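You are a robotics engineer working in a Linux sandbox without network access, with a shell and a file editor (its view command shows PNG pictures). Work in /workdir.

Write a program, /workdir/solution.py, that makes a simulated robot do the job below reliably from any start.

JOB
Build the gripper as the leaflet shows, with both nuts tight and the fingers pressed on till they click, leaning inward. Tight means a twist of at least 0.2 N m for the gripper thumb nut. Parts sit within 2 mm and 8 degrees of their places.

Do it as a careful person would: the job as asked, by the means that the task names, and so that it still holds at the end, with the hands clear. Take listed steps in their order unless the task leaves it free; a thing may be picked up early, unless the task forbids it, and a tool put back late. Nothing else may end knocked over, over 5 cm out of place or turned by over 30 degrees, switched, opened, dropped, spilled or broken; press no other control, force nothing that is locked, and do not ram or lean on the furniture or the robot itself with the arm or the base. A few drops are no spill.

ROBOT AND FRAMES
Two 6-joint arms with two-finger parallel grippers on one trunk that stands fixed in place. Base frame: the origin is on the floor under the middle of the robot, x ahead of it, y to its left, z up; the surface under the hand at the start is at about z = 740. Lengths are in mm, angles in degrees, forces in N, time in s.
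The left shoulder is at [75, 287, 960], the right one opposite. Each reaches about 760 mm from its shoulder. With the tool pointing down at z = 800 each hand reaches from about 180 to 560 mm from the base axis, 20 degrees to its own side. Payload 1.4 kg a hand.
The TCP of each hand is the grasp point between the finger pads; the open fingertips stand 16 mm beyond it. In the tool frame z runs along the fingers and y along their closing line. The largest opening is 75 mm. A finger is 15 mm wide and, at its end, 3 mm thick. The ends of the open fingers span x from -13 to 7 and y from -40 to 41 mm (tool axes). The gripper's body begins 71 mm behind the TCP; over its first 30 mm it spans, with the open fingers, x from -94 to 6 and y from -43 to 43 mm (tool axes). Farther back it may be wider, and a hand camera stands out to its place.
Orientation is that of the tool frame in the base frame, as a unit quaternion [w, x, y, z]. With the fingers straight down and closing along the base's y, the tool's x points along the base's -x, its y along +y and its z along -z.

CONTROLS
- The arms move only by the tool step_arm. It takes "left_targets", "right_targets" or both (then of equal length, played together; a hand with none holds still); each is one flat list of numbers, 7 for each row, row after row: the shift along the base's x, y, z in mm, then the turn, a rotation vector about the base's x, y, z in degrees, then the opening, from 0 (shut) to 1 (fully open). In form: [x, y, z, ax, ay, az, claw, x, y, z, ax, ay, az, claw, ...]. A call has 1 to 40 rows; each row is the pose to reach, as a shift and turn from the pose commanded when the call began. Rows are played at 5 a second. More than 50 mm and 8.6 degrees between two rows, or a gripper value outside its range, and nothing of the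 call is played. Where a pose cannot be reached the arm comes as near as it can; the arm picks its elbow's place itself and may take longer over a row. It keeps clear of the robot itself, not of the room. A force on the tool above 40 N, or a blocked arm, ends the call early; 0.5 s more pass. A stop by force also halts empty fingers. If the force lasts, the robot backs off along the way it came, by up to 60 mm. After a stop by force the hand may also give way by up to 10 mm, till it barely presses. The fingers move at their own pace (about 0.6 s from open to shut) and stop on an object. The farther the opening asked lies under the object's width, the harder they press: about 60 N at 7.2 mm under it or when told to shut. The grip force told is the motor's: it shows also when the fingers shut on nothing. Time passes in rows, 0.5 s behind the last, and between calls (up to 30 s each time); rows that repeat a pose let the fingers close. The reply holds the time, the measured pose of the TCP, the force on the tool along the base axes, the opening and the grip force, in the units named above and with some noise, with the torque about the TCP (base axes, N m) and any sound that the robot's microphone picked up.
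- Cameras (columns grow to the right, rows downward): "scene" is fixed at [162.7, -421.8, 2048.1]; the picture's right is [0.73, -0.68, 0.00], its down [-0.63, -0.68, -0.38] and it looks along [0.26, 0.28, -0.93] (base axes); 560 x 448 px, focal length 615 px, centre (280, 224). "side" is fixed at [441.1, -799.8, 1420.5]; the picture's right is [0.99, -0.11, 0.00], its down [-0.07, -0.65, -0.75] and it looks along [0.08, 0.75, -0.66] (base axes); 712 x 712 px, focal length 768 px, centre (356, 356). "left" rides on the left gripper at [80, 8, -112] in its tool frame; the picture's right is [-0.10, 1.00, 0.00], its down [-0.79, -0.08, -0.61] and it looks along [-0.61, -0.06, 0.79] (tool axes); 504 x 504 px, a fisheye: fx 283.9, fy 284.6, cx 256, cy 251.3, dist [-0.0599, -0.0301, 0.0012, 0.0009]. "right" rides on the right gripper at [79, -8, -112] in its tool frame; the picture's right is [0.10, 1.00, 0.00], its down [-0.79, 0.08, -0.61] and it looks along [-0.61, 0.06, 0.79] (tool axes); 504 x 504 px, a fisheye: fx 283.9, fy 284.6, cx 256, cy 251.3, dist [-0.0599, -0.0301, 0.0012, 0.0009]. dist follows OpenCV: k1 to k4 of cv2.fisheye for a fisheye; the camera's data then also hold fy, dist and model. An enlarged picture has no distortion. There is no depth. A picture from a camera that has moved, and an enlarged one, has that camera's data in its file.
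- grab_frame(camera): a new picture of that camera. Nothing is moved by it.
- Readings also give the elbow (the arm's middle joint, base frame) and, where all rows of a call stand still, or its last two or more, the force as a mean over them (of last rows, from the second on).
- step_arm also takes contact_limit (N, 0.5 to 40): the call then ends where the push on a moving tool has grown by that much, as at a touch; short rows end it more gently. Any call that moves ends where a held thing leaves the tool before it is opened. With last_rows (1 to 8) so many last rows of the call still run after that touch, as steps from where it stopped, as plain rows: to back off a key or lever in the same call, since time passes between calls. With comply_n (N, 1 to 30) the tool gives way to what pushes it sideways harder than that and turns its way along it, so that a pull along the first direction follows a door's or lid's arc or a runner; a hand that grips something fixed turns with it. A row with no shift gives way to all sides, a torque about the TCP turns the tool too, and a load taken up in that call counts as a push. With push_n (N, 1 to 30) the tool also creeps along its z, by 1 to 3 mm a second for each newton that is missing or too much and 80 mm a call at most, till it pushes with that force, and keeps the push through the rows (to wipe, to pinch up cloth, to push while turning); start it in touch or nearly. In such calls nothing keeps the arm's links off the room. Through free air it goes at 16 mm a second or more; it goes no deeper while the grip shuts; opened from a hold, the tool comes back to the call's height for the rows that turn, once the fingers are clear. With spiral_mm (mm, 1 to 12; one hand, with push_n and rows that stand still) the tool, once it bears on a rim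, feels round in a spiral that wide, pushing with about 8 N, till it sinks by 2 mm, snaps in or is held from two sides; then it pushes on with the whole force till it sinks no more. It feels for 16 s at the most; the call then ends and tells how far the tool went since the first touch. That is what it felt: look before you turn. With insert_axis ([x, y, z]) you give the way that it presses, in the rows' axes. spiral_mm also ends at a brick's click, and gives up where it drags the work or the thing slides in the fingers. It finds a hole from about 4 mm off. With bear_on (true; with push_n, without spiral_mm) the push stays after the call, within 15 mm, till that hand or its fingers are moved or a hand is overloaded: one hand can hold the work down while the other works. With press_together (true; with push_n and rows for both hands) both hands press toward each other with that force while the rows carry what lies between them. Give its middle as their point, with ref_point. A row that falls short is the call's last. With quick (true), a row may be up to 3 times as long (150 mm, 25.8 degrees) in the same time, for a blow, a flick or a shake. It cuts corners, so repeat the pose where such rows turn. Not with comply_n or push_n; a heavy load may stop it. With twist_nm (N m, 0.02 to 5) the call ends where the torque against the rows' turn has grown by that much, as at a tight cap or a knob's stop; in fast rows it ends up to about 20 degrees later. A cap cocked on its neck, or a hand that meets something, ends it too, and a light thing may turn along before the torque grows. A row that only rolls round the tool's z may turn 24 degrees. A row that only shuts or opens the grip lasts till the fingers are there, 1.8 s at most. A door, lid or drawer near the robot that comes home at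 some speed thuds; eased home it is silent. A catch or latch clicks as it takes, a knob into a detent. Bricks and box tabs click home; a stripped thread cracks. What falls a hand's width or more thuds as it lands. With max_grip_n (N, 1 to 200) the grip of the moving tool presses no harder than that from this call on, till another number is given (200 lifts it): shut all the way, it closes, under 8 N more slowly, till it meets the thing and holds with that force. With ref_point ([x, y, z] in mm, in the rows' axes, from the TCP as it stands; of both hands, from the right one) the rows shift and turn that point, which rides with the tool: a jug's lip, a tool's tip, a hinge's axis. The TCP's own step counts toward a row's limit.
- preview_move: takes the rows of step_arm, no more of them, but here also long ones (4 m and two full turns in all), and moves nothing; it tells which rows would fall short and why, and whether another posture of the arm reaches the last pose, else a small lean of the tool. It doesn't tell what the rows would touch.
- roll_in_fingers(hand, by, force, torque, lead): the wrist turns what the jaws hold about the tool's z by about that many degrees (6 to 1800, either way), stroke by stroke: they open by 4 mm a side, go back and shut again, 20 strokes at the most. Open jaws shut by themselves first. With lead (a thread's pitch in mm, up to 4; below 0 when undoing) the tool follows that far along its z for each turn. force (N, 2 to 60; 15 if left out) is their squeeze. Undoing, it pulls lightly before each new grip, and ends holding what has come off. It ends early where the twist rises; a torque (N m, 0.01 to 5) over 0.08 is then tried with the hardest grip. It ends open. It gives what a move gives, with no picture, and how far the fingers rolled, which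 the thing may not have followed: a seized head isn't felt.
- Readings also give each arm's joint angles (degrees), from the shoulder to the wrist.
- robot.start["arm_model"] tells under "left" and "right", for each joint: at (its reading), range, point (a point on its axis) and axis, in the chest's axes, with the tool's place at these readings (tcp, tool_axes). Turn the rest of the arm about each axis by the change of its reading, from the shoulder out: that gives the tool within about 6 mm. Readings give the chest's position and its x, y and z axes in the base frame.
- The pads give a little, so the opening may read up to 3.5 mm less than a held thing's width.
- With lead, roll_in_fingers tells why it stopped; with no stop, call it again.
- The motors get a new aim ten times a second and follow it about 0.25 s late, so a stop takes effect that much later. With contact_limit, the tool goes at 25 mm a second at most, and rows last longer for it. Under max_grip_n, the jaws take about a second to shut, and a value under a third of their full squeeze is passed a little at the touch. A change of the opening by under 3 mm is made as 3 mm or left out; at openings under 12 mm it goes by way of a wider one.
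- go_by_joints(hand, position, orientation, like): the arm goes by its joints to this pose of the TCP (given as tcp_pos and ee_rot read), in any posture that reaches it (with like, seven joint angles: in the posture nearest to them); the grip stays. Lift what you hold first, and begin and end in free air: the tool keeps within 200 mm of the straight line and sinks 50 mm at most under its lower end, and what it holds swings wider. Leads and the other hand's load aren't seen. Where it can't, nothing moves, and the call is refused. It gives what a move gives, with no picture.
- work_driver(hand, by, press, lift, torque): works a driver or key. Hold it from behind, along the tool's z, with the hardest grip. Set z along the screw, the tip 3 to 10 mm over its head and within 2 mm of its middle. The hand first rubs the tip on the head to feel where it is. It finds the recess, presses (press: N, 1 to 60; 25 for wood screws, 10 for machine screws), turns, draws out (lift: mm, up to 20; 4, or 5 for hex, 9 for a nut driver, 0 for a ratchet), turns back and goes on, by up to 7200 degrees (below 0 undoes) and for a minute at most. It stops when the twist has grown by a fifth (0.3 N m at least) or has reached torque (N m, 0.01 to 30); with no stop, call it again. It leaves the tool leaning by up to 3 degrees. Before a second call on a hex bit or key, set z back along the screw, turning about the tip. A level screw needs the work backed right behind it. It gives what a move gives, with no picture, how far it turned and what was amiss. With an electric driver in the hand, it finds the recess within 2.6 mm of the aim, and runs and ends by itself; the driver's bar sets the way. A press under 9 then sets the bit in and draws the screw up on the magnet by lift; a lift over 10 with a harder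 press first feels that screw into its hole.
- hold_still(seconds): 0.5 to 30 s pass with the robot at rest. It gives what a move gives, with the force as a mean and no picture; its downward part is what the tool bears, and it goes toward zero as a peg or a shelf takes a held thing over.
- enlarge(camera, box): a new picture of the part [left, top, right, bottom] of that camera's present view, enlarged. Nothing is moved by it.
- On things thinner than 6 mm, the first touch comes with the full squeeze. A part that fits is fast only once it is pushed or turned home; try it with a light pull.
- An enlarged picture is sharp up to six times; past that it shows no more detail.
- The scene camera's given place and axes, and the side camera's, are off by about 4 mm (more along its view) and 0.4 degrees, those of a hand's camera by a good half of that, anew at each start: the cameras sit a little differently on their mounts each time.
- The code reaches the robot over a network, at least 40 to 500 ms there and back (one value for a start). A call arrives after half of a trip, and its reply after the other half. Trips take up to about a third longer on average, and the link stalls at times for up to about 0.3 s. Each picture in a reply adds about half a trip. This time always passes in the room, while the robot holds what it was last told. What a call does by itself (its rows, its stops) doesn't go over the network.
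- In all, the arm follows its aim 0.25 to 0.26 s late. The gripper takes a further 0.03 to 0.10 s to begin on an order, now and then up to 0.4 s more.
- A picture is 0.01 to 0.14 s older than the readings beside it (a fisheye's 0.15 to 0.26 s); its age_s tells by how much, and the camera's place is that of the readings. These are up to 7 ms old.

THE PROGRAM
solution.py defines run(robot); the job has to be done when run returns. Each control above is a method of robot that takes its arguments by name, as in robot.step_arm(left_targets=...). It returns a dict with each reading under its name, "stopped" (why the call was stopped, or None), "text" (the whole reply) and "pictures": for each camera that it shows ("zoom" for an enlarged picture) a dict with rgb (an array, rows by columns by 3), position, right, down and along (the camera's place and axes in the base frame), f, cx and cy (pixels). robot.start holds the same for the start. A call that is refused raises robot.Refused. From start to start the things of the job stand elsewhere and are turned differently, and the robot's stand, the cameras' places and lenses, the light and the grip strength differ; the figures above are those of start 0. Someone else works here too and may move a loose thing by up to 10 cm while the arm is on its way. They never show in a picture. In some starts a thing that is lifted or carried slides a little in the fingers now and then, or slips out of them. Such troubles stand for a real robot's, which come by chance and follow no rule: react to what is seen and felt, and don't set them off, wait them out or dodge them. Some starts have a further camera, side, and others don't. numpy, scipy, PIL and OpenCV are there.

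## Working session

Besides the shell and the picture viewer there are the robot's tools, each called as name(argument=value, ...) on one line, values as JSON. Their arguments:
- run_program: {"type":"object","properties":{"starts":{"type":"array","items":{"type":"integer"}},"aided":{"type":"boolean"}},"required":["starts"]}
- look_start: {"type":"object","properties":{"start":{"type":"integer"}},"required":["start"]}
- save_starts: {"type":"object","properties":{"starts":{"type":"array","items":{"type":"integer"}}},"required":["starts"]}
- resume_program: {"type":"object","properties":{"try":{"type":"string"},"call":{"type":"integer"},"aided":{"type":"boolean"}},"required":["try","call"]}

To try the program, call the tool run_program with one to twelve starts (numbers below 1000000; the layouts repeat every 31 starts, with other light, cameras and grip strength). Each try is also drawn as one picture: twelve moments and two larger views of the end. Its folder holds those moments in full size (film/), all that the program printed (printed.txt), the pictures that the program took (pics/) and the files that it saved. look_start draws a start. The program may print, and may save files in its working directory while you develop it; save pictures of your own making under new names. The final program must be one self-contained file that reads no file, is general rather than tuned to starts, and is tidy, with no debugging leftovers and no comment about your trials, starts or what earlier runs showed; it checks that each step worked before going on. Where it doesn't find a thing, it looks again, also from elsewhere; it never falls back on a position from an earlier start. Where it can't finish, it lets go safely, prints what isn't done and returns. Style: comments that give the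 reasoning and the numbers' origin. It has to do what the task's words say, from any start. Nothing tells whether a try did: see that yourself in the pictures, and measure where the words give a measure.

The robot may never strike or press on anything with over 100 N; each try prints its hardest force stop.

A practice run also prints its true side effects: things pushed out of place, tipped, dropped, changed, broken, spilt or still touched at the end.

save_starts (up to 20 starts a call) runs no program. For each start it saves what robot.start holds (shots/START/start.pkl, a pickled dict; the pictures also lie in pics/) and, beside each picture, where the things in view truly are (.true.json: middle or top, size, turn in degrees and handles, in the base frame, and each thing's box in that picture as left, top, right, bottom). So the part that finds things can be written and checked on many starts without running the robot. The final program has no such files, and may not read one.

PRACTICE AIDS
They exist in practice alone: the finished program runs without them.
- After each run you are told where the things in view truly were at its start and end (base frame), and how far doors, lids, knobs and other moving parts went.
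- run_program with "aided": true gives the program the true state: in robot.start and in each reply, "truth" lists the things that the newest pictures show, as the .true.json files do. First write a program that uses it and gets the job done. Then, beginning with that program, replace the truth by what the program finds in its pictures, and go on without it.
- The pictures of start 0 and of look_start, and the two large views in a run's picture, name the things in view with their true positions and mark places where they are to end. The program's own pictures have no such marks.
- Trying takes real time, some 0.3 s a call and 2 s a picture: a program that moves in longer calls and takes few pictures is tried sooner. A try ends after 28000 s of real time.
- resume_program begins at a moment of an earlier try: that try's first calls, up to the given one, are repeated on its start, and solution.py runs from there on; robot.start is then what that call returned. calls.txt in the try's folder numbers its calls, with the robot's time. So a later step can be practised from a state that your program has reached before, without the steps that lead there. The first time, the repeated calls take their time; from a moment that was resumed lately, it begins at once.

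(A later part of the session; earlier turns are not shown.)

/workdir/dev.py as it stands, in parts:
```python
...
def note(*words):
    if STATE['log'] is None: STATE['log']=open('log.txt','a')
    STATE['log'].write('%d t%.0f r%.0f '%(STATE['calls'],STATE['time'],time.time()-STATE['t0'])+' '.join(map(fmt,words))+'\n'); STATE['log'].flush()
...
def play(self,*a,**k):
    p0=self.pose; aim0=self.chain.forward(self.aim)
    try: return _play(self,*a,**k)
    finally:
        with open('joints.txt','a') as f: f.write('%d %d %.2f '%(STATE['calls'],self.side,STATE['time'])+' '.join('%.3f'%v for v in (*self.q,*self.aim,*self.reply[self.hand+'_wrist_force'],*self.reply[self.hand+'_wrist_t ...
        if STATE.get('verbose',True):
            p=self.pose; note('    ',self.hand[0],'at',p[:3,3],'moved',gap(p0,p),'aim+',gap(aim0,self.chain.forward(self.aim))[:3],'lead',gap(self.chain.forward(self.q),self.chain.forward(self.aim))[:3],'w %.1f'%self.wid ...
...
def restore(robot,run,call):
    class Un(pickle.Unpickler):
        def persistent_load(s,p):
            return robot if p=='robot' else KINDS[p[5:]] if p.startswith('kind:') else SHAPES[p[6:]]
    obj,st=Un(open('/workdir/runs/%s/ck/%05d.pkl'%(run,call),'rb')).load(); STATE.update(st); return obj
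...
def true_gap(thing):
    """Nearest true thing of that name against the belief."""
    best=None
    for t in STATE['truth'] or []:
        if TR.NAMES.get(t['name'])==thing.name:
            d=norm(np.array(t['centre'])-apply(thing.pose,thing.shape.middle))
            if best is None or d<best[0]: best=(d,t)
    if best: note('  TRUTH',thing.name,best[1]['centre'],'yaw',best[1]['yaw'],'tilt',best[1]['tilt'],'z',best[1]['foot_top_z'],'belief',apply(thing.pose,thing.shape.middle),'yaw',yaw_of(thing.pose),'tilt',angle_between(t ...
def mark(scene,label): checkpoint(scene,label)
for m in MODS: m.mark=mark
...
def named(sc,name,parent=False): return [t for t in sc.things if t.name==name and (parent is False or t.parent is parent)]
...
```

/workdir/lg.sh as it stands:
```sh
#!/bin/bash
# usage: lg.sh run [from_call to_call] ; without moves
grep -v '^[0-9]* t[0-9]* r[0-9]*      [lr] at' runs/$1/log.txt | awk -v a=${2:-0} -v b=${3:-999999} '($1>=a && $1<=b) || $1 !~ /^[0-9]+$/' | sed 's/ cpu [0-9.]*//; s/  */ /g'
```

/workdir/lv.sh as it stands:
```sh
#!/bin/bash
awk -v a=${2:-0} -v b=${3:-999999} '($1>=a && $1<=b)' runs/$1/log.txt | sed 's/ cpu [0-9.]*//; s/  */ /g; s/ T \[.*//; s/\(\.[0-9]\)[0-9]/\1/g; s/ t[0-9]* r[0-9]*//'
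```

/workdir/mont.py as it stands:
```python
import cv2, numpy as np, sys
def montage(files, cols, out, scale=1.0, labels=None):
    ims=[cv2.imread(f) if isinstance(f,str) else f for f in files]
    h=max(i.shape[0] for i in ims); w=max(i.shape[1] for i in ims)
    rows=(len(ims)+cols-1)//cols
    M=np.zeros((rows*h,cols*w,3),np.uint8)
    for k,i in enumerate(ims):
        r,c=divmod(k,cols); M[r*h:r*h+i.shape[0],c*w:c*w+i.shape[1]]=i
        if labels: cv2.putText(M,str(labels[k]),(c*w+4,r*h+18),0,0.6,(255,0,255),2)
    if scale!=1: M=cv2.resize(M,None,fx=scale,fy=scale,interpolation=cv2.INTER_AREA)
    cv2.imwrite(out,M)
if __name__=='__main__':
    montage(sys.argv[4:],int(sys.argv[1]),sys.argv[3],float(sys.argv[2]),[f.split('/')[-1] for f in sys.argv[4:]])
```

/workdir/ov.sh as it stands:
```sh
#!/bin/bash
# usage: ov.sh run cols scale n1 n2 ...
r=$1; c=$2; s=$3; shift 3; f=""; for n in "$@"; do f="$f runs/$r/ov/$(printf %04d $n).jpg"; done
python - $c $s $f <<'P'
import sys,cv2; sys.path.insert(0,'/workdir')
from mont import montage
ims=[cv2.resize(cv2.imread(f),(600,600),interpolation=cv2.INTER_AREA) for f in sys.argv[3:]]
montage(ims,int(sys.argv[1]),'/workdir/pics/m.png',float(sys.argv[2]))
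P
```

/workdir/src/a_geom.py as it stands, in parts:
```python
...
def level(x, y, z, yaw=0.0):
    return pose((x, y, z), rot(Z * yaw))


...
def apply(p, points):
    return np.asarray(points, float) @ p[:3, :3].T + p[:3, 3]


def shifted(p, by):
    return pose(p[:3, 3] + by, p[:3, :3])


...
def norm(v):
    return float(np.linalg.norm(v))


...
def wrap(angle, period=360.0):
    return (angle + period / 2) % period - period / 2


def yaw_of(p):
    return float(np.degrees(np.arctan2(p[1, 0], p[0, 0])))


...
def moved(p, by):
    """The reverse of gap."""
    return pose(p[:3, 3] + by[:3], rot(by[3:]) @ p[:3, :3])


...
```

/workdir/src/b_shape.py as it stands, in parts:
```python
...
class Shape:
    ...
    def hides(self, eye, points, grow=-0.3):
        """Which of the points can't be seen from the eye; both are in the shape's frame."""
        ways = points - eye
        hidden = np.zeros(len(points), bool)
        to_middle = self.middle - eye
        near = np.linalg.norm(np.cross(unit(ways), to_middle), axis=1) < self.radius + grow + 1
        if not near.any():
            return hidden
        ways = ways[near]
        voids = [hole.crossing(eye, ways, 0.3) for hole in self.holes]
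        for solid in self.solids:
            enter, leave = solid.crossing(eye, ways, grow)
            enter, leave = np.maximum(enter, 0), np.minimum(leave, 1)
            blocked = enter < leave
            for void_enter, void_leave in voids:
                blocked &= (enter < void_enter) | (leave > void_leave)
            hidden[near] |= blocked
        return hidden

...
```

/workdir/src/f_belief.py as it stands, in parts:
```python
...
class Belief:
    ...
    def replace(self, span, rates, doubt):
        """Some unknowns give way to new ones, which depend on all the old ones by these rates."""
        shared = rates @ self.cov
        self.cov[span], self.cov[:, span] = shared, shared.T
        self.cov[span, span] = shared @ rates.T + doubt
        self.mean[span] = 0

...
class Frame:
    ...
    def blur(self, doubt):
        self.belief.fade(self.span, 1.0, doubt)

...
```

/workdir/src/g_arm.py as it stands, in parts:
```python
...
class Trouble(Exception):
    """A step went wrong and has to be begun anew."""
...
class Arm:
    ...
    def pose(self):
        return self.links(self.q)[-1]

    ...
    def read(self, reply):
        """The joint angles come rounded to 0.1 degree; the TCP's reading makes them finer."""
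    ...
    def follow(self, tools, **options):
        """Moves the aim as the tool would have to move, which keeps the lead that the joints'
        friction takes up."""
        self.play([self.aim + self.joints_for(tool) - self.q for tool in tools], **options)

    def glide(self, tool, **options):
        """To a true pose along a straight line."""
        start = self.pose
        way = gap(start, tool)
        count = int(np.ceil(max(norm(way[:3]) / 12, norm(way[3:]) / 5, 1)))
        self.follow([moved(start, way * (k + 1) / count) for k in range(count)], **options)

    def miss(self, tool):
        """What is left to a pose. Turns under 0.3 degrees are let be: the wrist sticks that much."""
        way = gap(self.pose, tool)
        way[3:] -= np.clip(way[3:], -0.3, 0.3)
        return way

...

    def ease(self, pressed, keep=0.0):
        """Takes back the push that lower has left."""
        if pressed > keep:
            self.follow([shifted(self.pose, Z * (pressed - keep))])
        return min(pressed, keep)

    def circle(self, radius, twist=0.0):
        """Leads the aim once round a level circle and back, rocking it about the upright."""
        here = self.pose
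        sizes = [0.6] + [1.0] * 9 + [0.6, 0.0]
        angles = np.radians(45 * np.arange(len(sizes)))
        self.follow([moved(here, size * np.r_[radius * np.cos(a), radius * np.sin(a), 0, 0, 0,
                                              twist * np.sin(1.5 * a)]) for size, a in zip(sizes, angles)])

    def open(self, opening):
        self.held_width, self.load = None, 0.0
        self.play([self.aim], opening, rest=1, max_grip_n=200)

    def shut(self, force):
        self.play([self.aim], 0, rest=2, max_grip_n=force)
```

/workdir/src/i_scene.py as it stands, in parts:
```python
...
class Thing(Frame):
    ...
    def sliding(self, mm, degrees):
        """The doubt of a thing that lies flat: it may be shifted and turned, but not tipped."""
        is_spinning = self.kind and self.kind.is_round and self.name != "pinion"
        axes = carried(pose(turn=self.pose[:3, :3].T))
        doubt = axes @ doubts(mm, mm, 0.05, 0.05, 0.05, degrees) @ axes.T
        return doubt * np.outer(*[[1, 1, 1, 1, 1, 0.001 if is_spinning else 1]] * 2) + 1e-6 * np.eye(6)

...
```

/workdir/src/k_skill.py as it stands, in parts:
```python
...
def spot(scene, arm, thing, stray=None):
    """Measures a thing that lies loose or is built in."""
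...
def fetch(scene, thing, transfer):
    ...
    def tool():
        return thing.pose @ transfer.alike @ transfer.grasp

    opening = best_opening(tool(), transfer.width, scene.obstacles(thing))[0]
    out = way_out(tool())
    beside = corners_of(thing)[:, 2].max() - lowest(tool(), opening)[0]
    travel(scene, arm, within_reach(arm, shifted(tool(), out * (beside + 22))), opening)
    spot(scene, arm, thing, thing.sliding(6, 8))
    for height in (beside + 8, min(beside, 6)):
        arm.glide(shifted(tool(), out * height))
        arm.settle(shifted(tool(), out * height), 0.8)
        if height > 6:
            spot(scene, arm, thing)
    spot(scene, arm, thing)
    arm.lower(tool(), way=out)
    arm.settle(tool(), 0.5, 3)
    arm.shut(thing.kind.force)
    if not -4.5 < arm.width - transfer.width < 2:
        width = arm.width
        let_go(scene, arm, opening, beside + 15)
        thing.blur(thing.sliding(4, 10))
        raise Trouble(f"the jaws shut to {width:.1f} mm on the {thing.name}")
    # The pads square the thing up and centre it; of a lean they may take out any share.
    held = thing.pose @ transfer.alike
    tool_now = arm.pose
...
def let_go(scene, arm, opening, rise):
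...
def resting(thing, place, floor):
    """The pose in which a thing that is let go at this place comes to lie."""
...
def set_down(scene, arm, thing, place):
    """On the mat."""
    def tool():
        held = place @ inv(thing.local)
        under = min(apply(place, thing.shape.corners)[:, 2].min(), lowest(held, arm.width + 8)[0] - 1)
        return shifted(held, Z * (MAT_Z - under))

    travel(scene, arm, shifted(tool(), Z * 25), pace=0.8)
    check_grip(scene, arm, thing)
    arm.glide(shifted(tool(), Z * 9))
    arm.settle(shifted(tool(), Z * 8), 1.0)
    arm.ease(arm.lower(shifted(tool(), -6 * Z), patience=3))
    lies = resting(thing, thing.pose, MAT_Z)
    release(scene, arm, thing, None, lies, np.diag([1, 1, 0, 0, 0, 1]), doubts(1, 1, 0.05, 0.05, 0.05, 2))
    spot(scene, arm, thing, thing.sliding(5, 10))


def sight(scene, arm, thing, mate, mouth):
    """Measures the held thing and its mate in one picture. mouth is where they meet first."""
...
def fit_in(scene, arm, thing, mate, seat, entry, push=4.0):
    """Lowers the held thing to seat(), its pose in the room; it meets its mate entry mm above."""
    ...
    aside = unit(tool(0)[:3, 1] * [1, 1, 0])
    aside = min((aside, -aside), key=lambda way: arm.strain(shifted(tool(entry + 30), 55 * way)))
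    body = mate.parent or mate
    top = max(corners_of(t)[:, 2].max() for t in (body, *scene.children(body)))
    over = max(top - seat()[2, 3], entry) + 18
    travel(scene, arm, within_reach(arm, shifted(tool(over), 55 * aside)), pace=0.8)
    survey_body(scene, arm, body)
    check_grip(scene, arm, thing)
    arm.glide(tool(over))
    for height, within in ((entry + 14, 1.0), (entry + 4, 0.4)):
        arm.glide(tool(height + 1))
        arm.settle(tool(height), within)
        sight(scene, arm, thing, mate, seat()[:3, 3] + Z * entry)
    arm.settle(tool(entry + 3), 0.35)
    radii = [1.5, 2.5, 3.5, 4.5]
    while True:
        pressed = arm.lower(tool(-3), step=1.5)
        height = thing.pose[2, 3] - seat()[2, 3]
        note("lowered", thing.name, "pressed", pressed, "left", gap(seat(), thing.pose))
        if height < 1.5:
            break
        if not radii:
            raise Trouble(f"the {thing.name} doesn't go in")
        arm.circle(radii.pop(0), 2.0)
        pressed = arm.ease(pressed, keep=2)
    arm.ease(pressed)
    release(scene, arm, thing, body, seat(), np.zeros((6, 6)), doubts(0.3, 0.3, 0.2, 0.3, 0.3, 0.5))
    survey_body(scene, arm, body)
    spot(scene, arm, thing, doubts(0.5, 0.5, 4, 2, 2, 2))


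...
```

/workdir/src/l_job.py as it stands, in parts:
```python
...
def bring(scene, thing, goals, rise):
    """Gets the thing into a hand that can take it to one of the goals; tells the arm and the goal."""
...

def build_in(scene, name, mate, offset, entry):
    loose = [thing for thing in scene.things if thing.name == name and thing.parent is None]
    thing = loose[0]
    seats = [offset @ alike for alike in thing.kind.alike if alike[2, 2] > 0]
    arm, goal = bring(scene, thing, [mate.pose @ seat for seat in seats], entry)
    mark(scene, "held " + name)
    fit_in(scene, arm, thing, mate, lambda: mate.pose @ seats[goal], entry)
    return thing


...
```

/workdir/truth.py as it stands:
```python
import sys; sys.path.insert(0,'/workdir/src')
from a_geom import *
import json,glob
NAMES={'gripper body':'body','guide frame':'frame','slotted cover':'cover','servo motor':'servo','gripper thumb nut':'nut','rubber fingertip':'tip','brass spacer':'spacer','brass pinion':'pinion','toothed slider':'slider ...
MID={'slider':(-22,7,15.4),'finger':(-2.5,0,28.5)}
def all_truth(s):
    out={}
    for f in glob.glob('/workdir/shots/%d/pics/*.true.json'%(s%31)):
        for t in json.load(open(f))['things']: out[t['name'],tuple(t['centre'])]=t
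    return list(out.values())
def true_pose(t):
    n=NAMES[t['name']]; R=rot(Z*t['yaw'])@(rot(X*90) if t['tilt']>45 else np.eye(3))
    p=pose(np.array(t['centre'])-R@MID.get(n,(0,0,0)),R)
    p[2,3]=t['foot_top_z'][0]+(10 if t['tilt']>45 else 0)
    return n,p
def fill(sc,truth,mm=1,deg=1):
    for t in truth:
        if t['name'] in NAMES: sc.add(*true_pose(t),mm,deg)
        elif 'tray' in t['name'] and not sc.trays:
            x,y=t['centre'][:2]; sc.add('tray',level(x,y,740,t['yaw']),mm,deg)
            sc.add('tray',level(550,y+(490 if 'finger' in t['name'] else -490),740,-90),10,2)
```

View /workdir/pics/m.png

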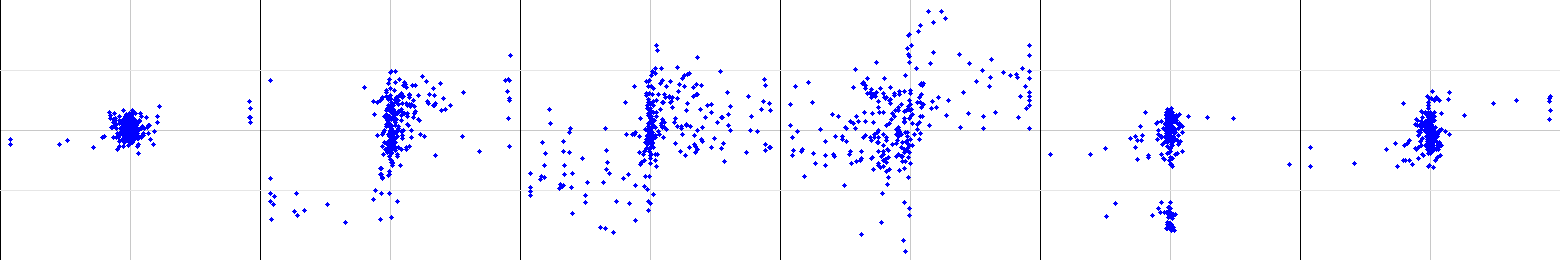

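```bash
cd /workdir; python - <<'E'
s=open('/workdir/src/g_arm.py').read()
old=s[s.index("    def miss("):s.index("    def ease(")]
new='''    def miss(self, tool, way=Z):
        """What is left to a pose: how far down against that way, and the rest. Turns under 0.3
        degrees are let be: the wrist sticks that much."""
        miss = gap(self.pose, tool)
        left = -miss[2] / way[2]
        return left, np.r_[miss[:3] + left * way, miss[3:] - np.clip(miss[3:], -0.3, 0.3)]

    def nudge(self, down, aside, way=Z):
        """One short step of the aim. Returns how far the tool went down."""
        here = self.pose
        self.follow([moved(here, aside * [0.6, 0.6, 0.6, 0.4, 0.4, 0.4] - np.r_[down * way, 0, 0, 0])])
        return here[2, 3] - self.pose[2, 3]

    def approach(self, tool, within, way=Z):
        """Down through free air to a pose, steering by the readings. It never turns back, for at
        each turn the joints stick over some 10 mm of aim; and it keeps higher while it is off."""
        idle = 0
        for _ in range(25):
            left, aside = self.miss(tool, way)
            off = max(norm(aside[:3]), 0.7 * norm(aside[3:]))
            if left < 1.0 and (off < within or idle == 5):
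                return
            idle += left < 1.0
            self.nudge(np.clip(min(0.5 * left + 0.6, left - 0.5 * (off - within)), 0, 8), aside, way)

    def lower(self, tool, patience, step=1.5, play=0.0, way=Z):
        """Goes down to a pose in short steps, or till the tool bears on something. It doesn't steer
        against misses smaller than play.

        Force readings drown in the joints' friction, so a touch is told by the aim running ahead
        by patience mm (about 1 N each). Returns by how much it did, or 0 if the pose was reached."""
        pressed = 0.0
        while pressed < patience:
            left, aside = self.miss(tool, way)
            if left < 0.3:
                return 0.0
            aside[:3] *= max(0.0, 1 - play / max(norm(aside[:3]), 1e-9))
            down = min(step, max(1.5, 0.5 * left), left + 0.4)
            pressed = max(0.0, pressed + down - 2.5 * max(self.nudge(down, aside, way), -0.1))
        return pressed

'''
s=s.replace(old,new)
open('/workdir/src/g_arm.py','w').write(s)

s=open('/workdir/src/k_skill.py').read()
old=s[s.index("    for height in (beside + 8, min(beside, 6)):"):s.index("    arm.shut(thing.kind.force)")]
new='''    margin = (opening - transfer.width) / 2
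    arm.approach(shifted(tool(), out * (beside + 5)), margin / 4, out)
    spot(scene, arm, thing)
    if beside > 12:
        arm.approach(shifted(tool(), out * 6), margin / 4, out)
        spot(scene, arm, thing)
    arm.approach(shifted(tool(), out * 3), 0.7, out)
    if arm.lower(tool(), 9, way=out):
        let_go(scene, arm, opening, beside + 15)
        thing.blur(thing.sliding(4, 10))
        raise Trouble(f"the jaws didn't get down beside the {thing.name}")
'''
s=s.replace(old,new)
old=s[s.index("    arm.glide(shifted(tool(), Z * 9))"):s.index("    lies = resting(")]
new='''    arm.approach(shifted(tool(), Z * 6), 1.5)
    arm.ease(arm.lower(shifted(tool(), 1.5 * Z), 9, play=1) or arm.lower(shifted(tool(), -6 * Z), 3.5, play=1))
'''
s=s.replace(old,new)
old=s[s.index("    arm.glide(tool(over))\n"):s.index("    arm.ease(pressed)\n    release")]
new='''    arm.glide(tool(over))
    for height, within in ((entry + 14, 1.5), (entry + 4, 0.6)):
        arm.approach(tool(height), within)
        sight(scene, arm, thing, mate, seat()[:3, 3] + Z * entry)
    arm.approach(tool(entry + 2), 0.35)
    radii = [1.5, 2.5, 3.5, 4.5]
    while True:
        pressed = arm.lower(tool(entry - 4), 5)
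        if not pressed:
            inside = shifted(arm.pose, Z * (seat()[2, 3] - thing.pose[2, 3]))
            pressed = arm.lower(shifted(inside, 2 * Z), 10, 3.5, 0.5) or arm.lower(shifted(inside, -4 * Z), push, play=0.5)
        height = thing.pose[2, 3] - seat()[2, 3]
        note("lowered", thing.name, "pressed", pressed, "left", gap(seat(), thing.pose))
        if height < 2:
            break
        if not radii:
            raise Trouble(f"the {thing.name} doesn't go in")
        arm.circle(radii.pop(0), 2.0)
        pressed = arm.ease(pressed, keep=2)
'''
s=s.replace(old,new)
open('/workdir/src/k_skill.py','w').write(s)

s=open('/workdir/src/l_job.py').read()
old=s[s.index("def build_in("):s.index("def mark(")]
new='''def build_in(scene, name, mate, seat, entry, push=4.0):
    loose = [thing for thing in scene.things if thing.name == name and thing.parent is None]
    thing = loose[0]
    alikes = [alike for alike in thing.kind.alike if alike[2, 2] > 0]
    arm, goal = bring(scene, thing, [seat() @ alike for alike in alikes], entry)
    mark(scene, "held " + name)
    fit_in(scene, arm, thing, mate, lambda: seat() @ alikes[goal], entry, push)
    return thing


def slider_seat(body, frame, pinion, side):
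    """Along the frame's pocket, where its teeth fall between the pinion's."""
    guide = frame.pose @ level(0, 0, 6, 180 * (frame.pose[:3, 0] @ body.pose[:3, 0] * side < 0))
    gear = inv(guide) @ pinion.pose
    return guide @ level(26 + gear[0, 3] - 12 * np.radians(wrap(yaw_of(gear), 22.5)), 0, 0)


'''
s=s.replace(old,new)
open('/workdir/src/l_job.py','w').write(s)
E
cat > solution.py <<'E'
import sys; sys.path.insert(0,'/workdir')
from dev import *
@guarded
def run(robot):
    sc=restore(robot,'011_start0',450)
    body,servo,frame=(named(sc,n)[0] for n in('body','servo','frame'))
    pinion=build_in(sc,'pinion',servo,lambda:pose(apply(servo.pose,[10,0,42]),frame.pose[:3,:3]),10.5); true_gap(pinion)
    mark(sc,'pinion')
    for side in (1,-1):
        t=build_in(sc,'slider',frame,lambda:slider_seat(body,frame,pinion,side),10.5); true_gap(t)
        mark(sc,'slider')
    t=build_in(sc,'cover',body,lambda:body.pose@level(0,0,68.6),20.2); true_gap(t)
    mark(sc,'cover')
E
```

```text
(no output)
```

resume_program(try="011_start0", call=450, aided=true)

```text
start 0: the program ran to its end; ended at 541 s after 60 calls; force stops 0; side effects: none; picture: runs/012_start0/film.png
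truly, at the start (base frame, mm): gripper body middle [520.0, -96.0, 784.0], turned -83.0 degrees; servo motor middle [548.0, 89.0, 770.0], turned -91.0 degrees; guide frame middle [622.0, 153.0, 752.0], turned -91.0 degrees; brass pinion middle [530.0, 170.0, 749.0], turned 75.0 degrees; slotted cover middle [622.0, -345.0, 755.0], turned -90.0 degrees; brass spacer middle [551.0, 234.0, 750.0], turned -91.0 degrees; toothed slider middle [484.0, 177.0, 759.0], turned -91.0 degrees; rubber fingertip middle [474.0, -381.0, 757.0], turned -96.0 degrees; brass spacer middle [483.0, 236.0, 750.0], turned -91.0 degrees; toothed slider middle [482.0, 89.0, 759.0], turned -91.0 degrees; rubber fingertip middle [542.0, -350.0, 757.0], turned 145.0 degrees; gripper thumb nut middle [519.0, -390.0, 751.0], turned 5.0 degrees; gripper finger middle [545.0, -277.0, 772.0], turned -90.0 degrees; gripper thumb nut middle [531.0, -434.0, 751.0], turned 12.0 degrees; gripper finger middle [480.0, -266.0, 754.0], turned 22.0 degrees; gripper drive tray middle [555.0, 154.0, 746.0], turned -91.0 degrees
truly, at the end (base frame, mm): gripper body middle [351.0, -6.0, 784.0], turned 0.0 degrees; servo motor middle [340.0, -6.0, 782.0], turned 0.0 degrees; guide frame middle [350.0, -6.0, 801.0], turned -180.0 degrees; brass pinion middle [350.0, -6.0, 803.0], turned -90.0 degrees; slotted cover middle [622.0, -345.0, 755.0], turned -90.0 degrees; brass spacer middle [416.0, -5.0, 786.0], turned -135.0 degrees; toothed slider middle [484.0, 177.0, 759.0], turned -91.0 degrees; rubber fingertip middle [474.0, -381.0, 757.0], turned -96.0 degrees; brass spacer middle [285.0, -6.0, 786.0], turned -7.0 degrees; toothed slider middle [482.0, 89.0, 759.0], turned -91.0 degrees; rubber fingertip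 middle [542.0, -350.0, 757.0], turned 145.0 degrees; gripper thumb nut middle [519.0, -390.0, 751.0], turned 5.0 degrees; gripper finger middle [545.0, -277.0, 772.0], turned -90.0 degrees; gripper thumb nut middle [531.0, -434.0, 751.0], turned 12.0 degrees; gripper finger middle [480.0, -266.0, 754.0], turned 22.0 degrees; gripper drive tray middle [555.0, 154.0, 746.0], turned -91.0 degrees
o.pose,[10,0,42]),frame.pose[:3,:3]),10.5); true_gap(pinion)
  File "/workdir/src/l_job.py", line 45, in build_in
    fit_in(scene, arm, thing, mate, lambda: seat() @ alikes[goal], entry, push)
    ~~~~~~^^^^^^^^^^^^^^^^^^^^^^^^^^^^^^^^^^^^^^^^^^^^^^^^^^^^^^^^^^^^^^^^^^^^^
  File "/workdir/src/k_skill.py", line 198, in fit_in
    spot(scene, arm, thing, doubts(0.5, 0.5, 4, 2, 2, 2))
    ~~~~^^^^^^^^^^^^^^^^^^^^^^^^^^^^^^^^^^^^^^^^^^^^^^^^^
  File "/workdir/src/k_skill.py", line 38, in spot
    raise NotSeen(f"the {thing.name} isn't where it was")
i_scene.NotSeen: the pinion isn't where it was

calls 510 real 280 cpu 3
```

```bash
cd /workdir; ./lg.sh 012_start0 | cut -c1-150 | grep -v '^ '; ./ov.sh 012_start0 4 0.66 59 61 62 63 67 68 72 73
```

```text
450 t475 r223 PLAN pinion left cost 0.72 width 26.50 goal 4 tilt 0.00 0.06
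452 t481 r226 m59 pinion +0 q 0.63 n 220 d [-0.59 0.18 -0.29 0.03 0.05 0.15] sd [0.12 0.22 0.37]
457 t485 r230 m60 pinion +0 q 0.60 n 218 d [0.25 0.27 0.11 -0.00 -0.02 0.04] sd [0.12 0.21 0.32]
467 t495 r237 m61 pinion +0 held q 0.59 n 182 d [0.03 0.38 0.42 0.21 -0.62 -0.17] sd [0.10 0.24 0.34]
467 t495 r237 CHECKPOINT 467 held pinion
469 t504 r244 m62 body +4 q 0.79 n 346 d [0.70 -0.71 0.09 -0.07 -0.07 -0.07] sd [0.22 0.20 0.28]
470 t504 r245 m63 pinion +0 held q 0.66 n 182 d [0.01 0.02 0.08 -0.07 0.11 -0.06] sd [0.08 0.19 0.29]
475 t510 r249 m64 pinion +0 held q 0.72 n 182 d [0.01 0.01 0.04 0.02 0.04 -0.04] sd [0.07 0.17 0.26]
475 t510 r249 m65 body +4 q 0.70 n 266 d [-0.04 -0.87 0.65 -0.04 -0.11 -0.12] sd [0.20 0.20 0.22]
475 t510 r249 m66 servo +0 NONE d [0.00 0.00 0.00 0.00 0.00 0.00] sd [0.29 0.27 0.28]
482 t516 r254 m67 pinion +0 held q 0.73 n 182 d [-0.01 0.00 0.02 -0.06 0.02 -0.02] sd [0.06 0.16 0.23]
482 t516 r254 m68 body +4 q 0.72 n 250 d [-0.46 -0.21 -0.12 0.01 0.02 -0.03] sd [0.18 0.19 0.19]
482 t516 r254 m69 servo +0 NONE d [0.00 0.00 0.00 0.00 0.00 0.00] sd [0.28 0.26 0.26]
501 t533 r270 lowered pinion pressed 4.70 left [-0.13 -0.23 -0.12 -0.35 -0.29 0.03]
509 t540 r279 m70 body +5 q 0.72 n 443 d [-0.37 -0.42 0.22 -0.04 -0.00 -0.03] sd [0.19 0.18 0.24]
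510 t540 r280 m71 pinion +0 NONE d [0.00 0.00 0.00 0.00 0.00 0.00] sd [0.35 0.35 0.31]
510 t540 r280 EXC Traceback (most recent call last):
i_scene.NotSeen: the pinion isn't where it was

510 t540 r280 END[ WARN:0@0.020] global loadsave.cpp:275 findDecoder imread_('runs/012_start0/ov/0072.jpg'): can't open/read file: check file path/integrity
Traceback (most recent call last):
  File "<stdin>", line 3, in <module>
cv2.error: OpenCV(4.12.0) /io/opencv/modules/imgproc/src/resize.cpp:4208: error: (-215:Assertion failed) !ssize.empty() in function 'resize'
```

View /workdir/pics/m.png

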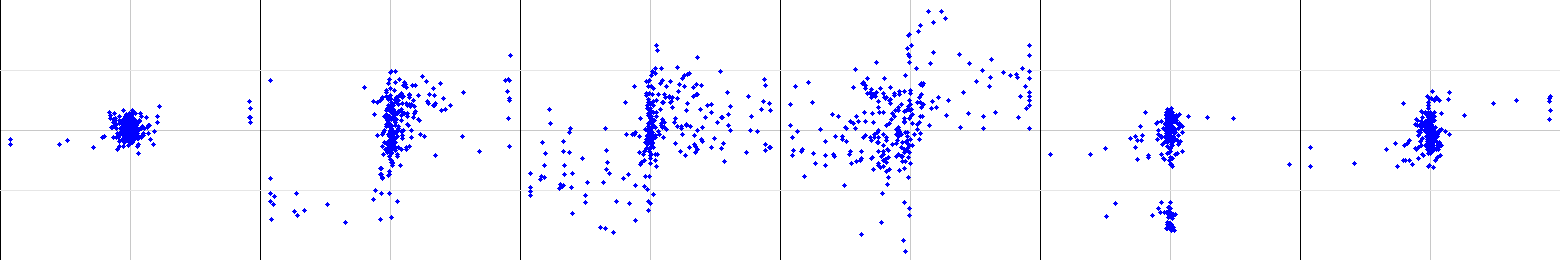

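```bash
cd /workdir; ./ov.sh 012_start0 3 0.8 59 61 62 68 70 71
```

```text
(no output)
```

View /workdir/pics/m.png

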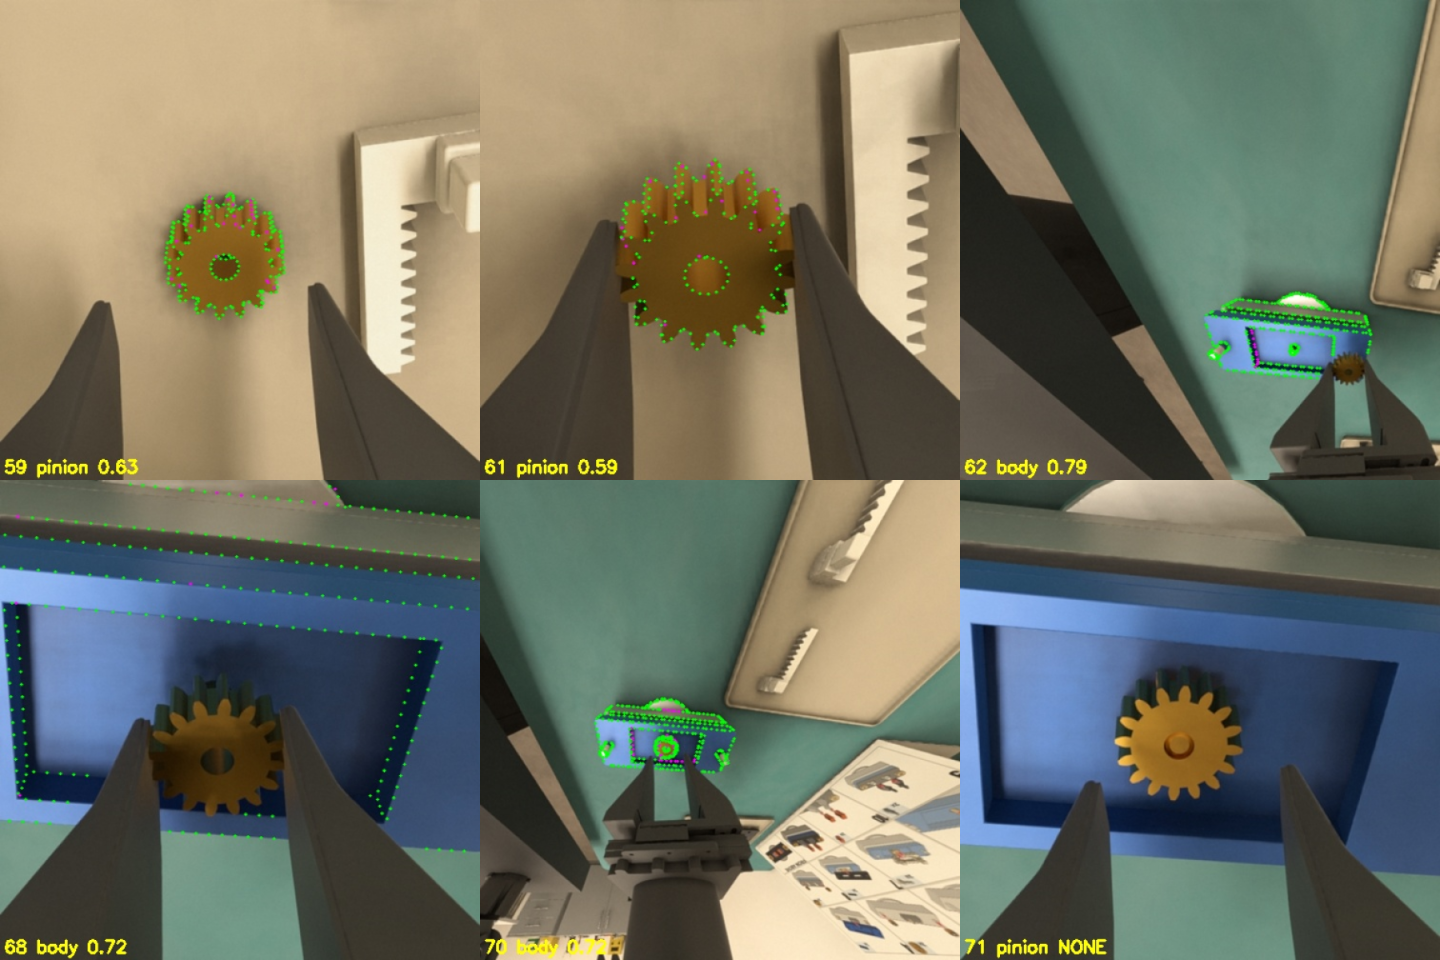

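```bash
cd /workdir; sed -i 's/voids = \[hole.crossing(eye, ways, 0.3) for hole in self.holes\]/voids = [hole.crossing(eye, ways, max(grow, 0) + 0.3) for hole in self.holes]/' src/b_shape.py; grep -n voids src/b_shape.py; ./lv.sh 012_start0 451 509 | grep -v ' m[0-9]' | sed 's/ F .*//' | cut -c1-130
```

```text
146:        voids = [hole.crossing(eye, ways, max(grow, 0) + 0.3) for hole in self.holes]
151:            for void_enter, void_leave in voids:
451 l at [531.0 165.8 798.7] moved [183.2 150.6 -47.8 7.8 -7.9 84.5] aim+ [184.7 162.0 -66.9] lead [-1.1 2.8 -5.7] w 37.3
453 l at [530.5 167.2 792.2] moved [-1.1 1.7 -6.5 0.2 -0.1 0.3] aim+ [-1.3 2.2 -7.9] lead [-1.0 3.4 -6.4] w 37.3
454 l at [530.2 167.7 782.8] moved [-0.3 0.5 -9.4 0.1 0.1 0.0] aim+ [-0.6 1.1 -8.0] lead [-1.4 4.1 -5.1] w 37.3
455 l at [530.2 169.2 777.9] moved [-0.0 1.4 -4.9 0.2 0.1 0.0] aim+ [-0.4 0.8 -4.5] lead [-1.7 3.4 -4.7] w 37.3
456 l at [529.2 170.3 773.9] moved [-0.9 1.1 -4.0 0.0 0.3 0.0] aim+ [-0.3 -0.0 -2.0] lead [-1.0 2.2 -2.7] w 37.3
458 l at [528.3 170.4 770.4] moved [-0.7 0.4 -2.8 0.1 0.1 -0.0] aim+ [0.3 -0.5 -4.4] lead [0.0 1.5 -3.8] w 37.3
459 l at [526.2 170.9 764.2] moved [-2.1 0.5 -6.1 0.1 0.7 0.0] aim+ [0.8 -0.8 -3.0] lead [3.0 0.7 -0.6] w 37.3
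460 l at [530.8 170.1 765.3] moved [4.5 -0.8 1.0 -0.1 -0.6 0.0] aim+ [2.1 -1.1 0.0] lead [0.0 0.9 -2.2] w 37.3
461 l at [531.0 170.1 765.4] moved [0.2 -0.0 0.1 -0.0 -0.0 -0.0] aim+ [-0.6 -0.6 0.0] lead [-0.7 0.3 -2.3] w 37.3
462 l at [531.7 170.1 765.5] moved [0.7 0.0 0.1 -0.0 -0.1 0.3] aim+ [-0.7 -0.5 0.0] lead [-1.8 1.6 -2.5] w 37.3
463 l at [531.9 170.1 765.4] moved [0.1 -0.0 -0.1 0.0 0.0 0.2] aim+ [-1.2 -0.5 0.0] lead [-3.2 0.4 -2.3] w 37.3
464 l at [529.1 170.7 762.5] moved [-2.7 0.5 -2.8 0.0 0.4 0.1] aim+ [-1.3 -0.5 0.0] lead [-0.9 -0.3 1.1] w 37.3
465 l at [529.2 170.5 762.1] moved [0.0 -0.1 -0.4 0.0 -0.0 0.0] aim+ [0.0 0.0 0.0] lead [-1.0 -0.1 1.5] w 25.5
466 l at [521.6 171.7 776.0] moved [-7.6 1.2 13.9 0.2 1.5 -0.0] aim+ [-0.0 0.1 29.7] lead [5.4 -2.2 16.0] w 25.5
467 CHECKPOINT 467 held pinion
468 l at [403.5 6.6 862.4] moved [-118.5 -164.6 86.2 -1.7 0.6 -163.8] aim+ [-131.3 -171.5 74.3] lead [0.1 -1.8 0.9] w 25.5
471 l at [350.9 -8.2 856.2] moved [-52.6 -14.9 -6.3 0.6 0.7 -1.9] aim+ [-54.6 -15.5 1.4] lead [-1.0 -2.1 8.8] w 25.5
472 l at [350.9 -8.8 850.0] moved [-0.0 -0.6 -6.2 -0.3 -0.2 0.3] aim+ [-0.8 -0.2 -7.9] lead [-1.8 -1.6 7.4] w 25.5
473 l at [349.7 -8.0 844.0] moved [-1.1 0.8 -5.9 -0.0 0.0 -0.0] aim+ [-0.9 0.2 -5.6] lead [-1.5 -2.1 7.7] w 25.5
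474 l at [348.0 -7.7 839.6] moved [-1.6 0.2 -4.3 -0.1 -0.1 0.2] aim+ [-0.2 -0.1 -2.6] lead [-0.1 -2.4 9.1] w 25.5
476 l at [349.1 -8.9 837.4] moved [1.2 -1.6 -1.4 -0.4 -0.3 -0.0] aim+ [0.8 -0.7 -5.0] lead [-0.6 -1.5 6.0] w 25.5
477 l at [349.5 -9.3 834.7] moved [0.3 -0.3 -2.6 -0.2 -0.1 -0.0] aim+ [0.0 0.3 -4.3] lead [-1.0 -0.9 4.3] w 25.5
478 l at [349.2 -9.1 832.6] moved [-0.3 0.1 -2.1 -0.0 -0.0 -0.0] aim+ [-0.1 0.5 -3.0] lead [-1.3 -0.9 3.5] w 25.5
479 l at [348.7 -8.7 830.3] moved [-0.4 0.4 -2.3 -0.0 -0.0 0.1] aim+ [-0.0 0.4 -1.9] lead [-0.9 -0.9 3.7] w 25.5
480 l at [348.6 -8.6 830.3] moved [-0.0 0.0 -0.0 0.0 0.0 0.0] aim+ [0.2 0.2 -0.4] lead [-0.5 -0.7 3.3] w 25.5
481 l at [348.7 -8.0 829.1] moved [0.1 0.5 -1.1 0.1 -0.1 0.2] aim+ [0.3 0.2 -0.4] lead [-0.0 -0.7 4.1] w 25.5
483 l at [348.8 -7.9 828.9] moved [-0.0 0.0 0.1 0.0 0.0 -0.0] aim+ [0.0 -0.2 -0.9] lead [-0.2 -1.1 3.2] w 25.5
484 l at [349.0 -8.2 828.8] moved [0.1 -0.2 -0.1 -0.0 -0.0 0.0] aim+ [0.0 -0.2 -1.0] lead [-0.6 -1.3 2.3] w 25.5
485 l at [349.4 -8.6 828.7] moved [0.4 -0.4 -0.1 -0.1 -0.1 0.0] aim+ [-0.0 -0.1 -1.4] lead [-0.8 -0.8 0.9] w 25.5
486 l at [349.9 -9.3 828.5] moved [0.5 -0.7 -0.1 -0.1 -0.1 0.0] aim+ [-0.2 0.1 -1.5] lead [-1.3 0.2 -0.3] w 25.5
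487 l at [349.3 -8.5 827.2] moved [-0.5 0.8 -1.2 0.2 -0.0 0.2] aim+ [-0.5 0.5 -1.5] lead [-0.7 0.0 -0.1] w 25.5
488 l at [349.7 -9.0 827.1] moved [0.3 -0.5 -0.0 -0.1 -0.0 -0.0] aim+ [-0.2 0.0 -1.5] lead [-1.8 0.3 -1.5] w 25.5
489 l at [349.8 -9.1 826.0] moved [0.0 -0.0 -1.1 -0.0 -0.0 0.0] aim+ [-0.4 0.4 -1.5] lead [-1.9 1.2 -2.0] w 25.5
490 l at [349.8 -9.1 825.7] moved [0.0 -0.0 -0.3 -0.0 -0.0 -0.0] aim+ [-0.4 0.4 -1.5] lead [-2.5 1.5 -3.2] w 25.5
491 l at [349.3 -8.4 823.4] moved [-0.5 0.6 -2.2 0.0 0.0 -0.0] aim+ [-0.5 0.4 -1.5] lead [-2.3 1.5 -2.3] w 25.5
492 l at [348.7 -7.7 821.9] moved [-0.5 0.7 -1.5 0.2 0.2 -0.0] aim+ [-0.1 0.0 -1.5] lead [-2.1 0.7 -2.2] w 25.5
493 l at [348.7 -7.6 819.6] moved [-0.0 0.1 -2.3 0.1 0.0 0.0] aim+ [-0.0 -0.0 -2.2] lead [-1.9 0.7 -2.0] w 25.5
494 l at [348.8 -7.9 819.1] moved [0.1 -0.2 -0.5 -0.0 -0.0 -0.0] aim+ [-0.0 -0.0 -1.4] lead [-2.0 1.0 -3.0] w 25.5
495 l at [348.9 -8.2 818.6] moved [0.1 -0.3 -0.4 -0.0 -0.0 -0.0] aim+ [-0.0 -0.0 -1.4] lead [-2.1 1.3 -4.0] w 25.5
496 l at [348.9 -8.4 817.0] moved [-0.0 -0.2 -1.6 0.0 0.0 -0.0] aim+ [-0.0 -0.0 -1.4] lead [-2.1 1.5 -3.9] w 25.5
497 l at [348.9 -8.4 815.7] moved [-0.0 0.0 -1.2 0.0 0.0 -0.0] aim+ [-0.0 0.1 -1.4] lead [-2.2 1.5 -4.1] w 25.5
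498 l at [348.8 -8.5 815.4] moved [-0.0 -0.1 -0.3 -0.0 -0.0 -0.0] aim+ [-0.0 0.0 -1.4] lead [-2.1 1.8 -5.3] w 25.5
499 l at [348.7 -8.4 815.2] moved [-0.1 0.0 -0.1 0.0 0.0 -0.0] aim+ [-0.0 0.1 -1.4] lead [-2.0 1.9 -6.6] w 25.5
500 l at [348.8 -8.4 815.3] moved [0.0 0.0 0.0 0.0 -0.0 -0.0] aim+ [-0.0 0.1 -1.4] lead [-2.5 1.7 -8.2] w 25.5
501 l at [348.8 -8.4 815.2] moved [0.0 -0.0 -0.0 -0.0 0.0 0.0] aim+ [-0.0 0.1 -1.4] lead [-2.4 1.9 -9.6] w 25.5
501 lowered pinion pressed 4.7 left [-0.1 -0.2 -0.1 -0.3 -0.2 0.0]
502 l at [348.7 -8.2 815.4] moved [-0.0 0.1 0.2 0.0 -0.0 -0.0] aim+ [0.1 -0.0 4.6] lead [-2.3 1.8 -5.4] w 25.5
503 l at [350.1 -7.7 815.1] moved [1.3 0.5 -0.3 0.1 -0.4 -0.0] aim+ [0.0 0.0 0.0] lead [-3.6 1.5 -5.4] w 33.4
504 l at [350.0 -7.6 815.2] moved [-0.0 0.0 0.0 0.0 0.0 0.0] aim+ [-0.0 -0.0 3.9] lead [-3.5 1.5 -1.6] w 33.4
505 l at [347.6 -5.3 816.0] moved [-2.4 2.3 0.8 0.5 0.5 0.0] aim+ [-0.1 -0.0 8.8] lead [-2.4 -2.0 6.3] w 33.5
506 l at [346.0 -3.6 822.9] moved [-1.5 1.6 6.9 0.6 0.5 -0.0] aim+ [2.0 -2.1 15.2] lead [0.7 -5.7 14.4] w 33.5
507 l at [349.7 -8.4 842.1] moved [3.7 -4.7 19.2 -1.3 -1.1 0.0] aim+ [3.0 -3.5 18.5] lead [0.6 -4.1 13.6] w 33.5
508 l at [349.5 -8.2 843.5] moved [-0.1 0.1 1.4 -0.0 -0.0 -0.0] aim+ [-0.4 0.5 1.9] lead [0.3 -3.7 14.1] w 33.5
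```

resume_program(try="011_start0", call=450, aided=true)

```text
start 0: the program ran to its end; ended at 846 s after 330 calls; force stops 0; side effects: none; picture: runs/013_start0/film.png
truly, at the start (base frame, mm): gripper body middle [520.0, -96.0, 784.0], turned -83.0 degrees; servo motor middle [548.0, 89.0, 770.0], turned -91.0 degrees; guide frame middle [622.0, 153.0, 752.0], turned -91.0 degrees; brass pinion middle [530.0, 170.0, 749.0], turned 75.0 degrees; slotted cover middle [622.0, -345.0, 755.0], turned -90.0 degrees; brass spacer middle [551.0, 234.0, 750.0], turned -91.0 degrees; toothed slider middle [484.0, 177.0, 759.0], turned -91.0 degrees; rubber fingertip middle [474.0, -381.0, 757.0], turned -96.0 degrees; brass spacer middle [483.0, 236.0, 750.0], turned -91.0 degrees; toothed slider middle [482.0, 89.0, 759.0], turned -91.0 degrees; rubber fingertip middle [542.0, -350.0, 757.0], turned 145.0 degrees; gripper thumb nut middle [519.0, -390.0, 751.0], turned 5.0 degrees; gripper finger middle [545.0, -277.0, 772.0], turned -90.0 degrees; gripper thumb nut middle [531.0, -434.0, 751.0], turned 12.0 degrees; gripper finger middle [480.0, -266.0, 754.0], turned 22.0 degrees; gripper drive tray middle [555.0, 154.0, 746.0], turned -91.0 degrees
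truly, at the end (base frame, mm): gripper body middle [351.0, -6.0, 784.0], turned 0.0 degrees; servo motor middle [341.0, -6.0, 782.0], turned 0.0 degrees; guide frame middle [351.0, -6.0, 801.0], turned 180.0 degrees; brass pinion middle [351.0, -6.0, 803.0], turned -89.0 degrees; slotted cover middle [350.0, -6.0, 812.0], turned 0.0 degrees; toothed slider middle [354.0, 1.0, 814.0], turned 0.0 degrees; rubber fingertip middle [474.0, -381.0, 757.0], turned -96.0 degrees; toothed slider middle [347.0, -13.0, 814.0], turned -180.0 degrees; rubber fingertip middle [542.0, -350.0, 757.0], turned 145.0 degrees; gripper thumb nut middle [519.0, -390.0, 751.0], turned 5.0 degrees; gripper finger middle [545.0, -277.0, 772.0], turned -90.0 degrees; gripper thumb nut middle [531.0, -434.0, 751.0], turned 12.0 degrees; gripper finger middle [480.0, -266.0, 754.0], turned 22.0 degrees; gripper drive tray middle [555.0, 154.0, 746.0], turned -91.0 degrees; gripper finger tray middle [550.0, -345.0, 746.0], turned -90.0 degrees
calls 780 real 369 cpu 16
```

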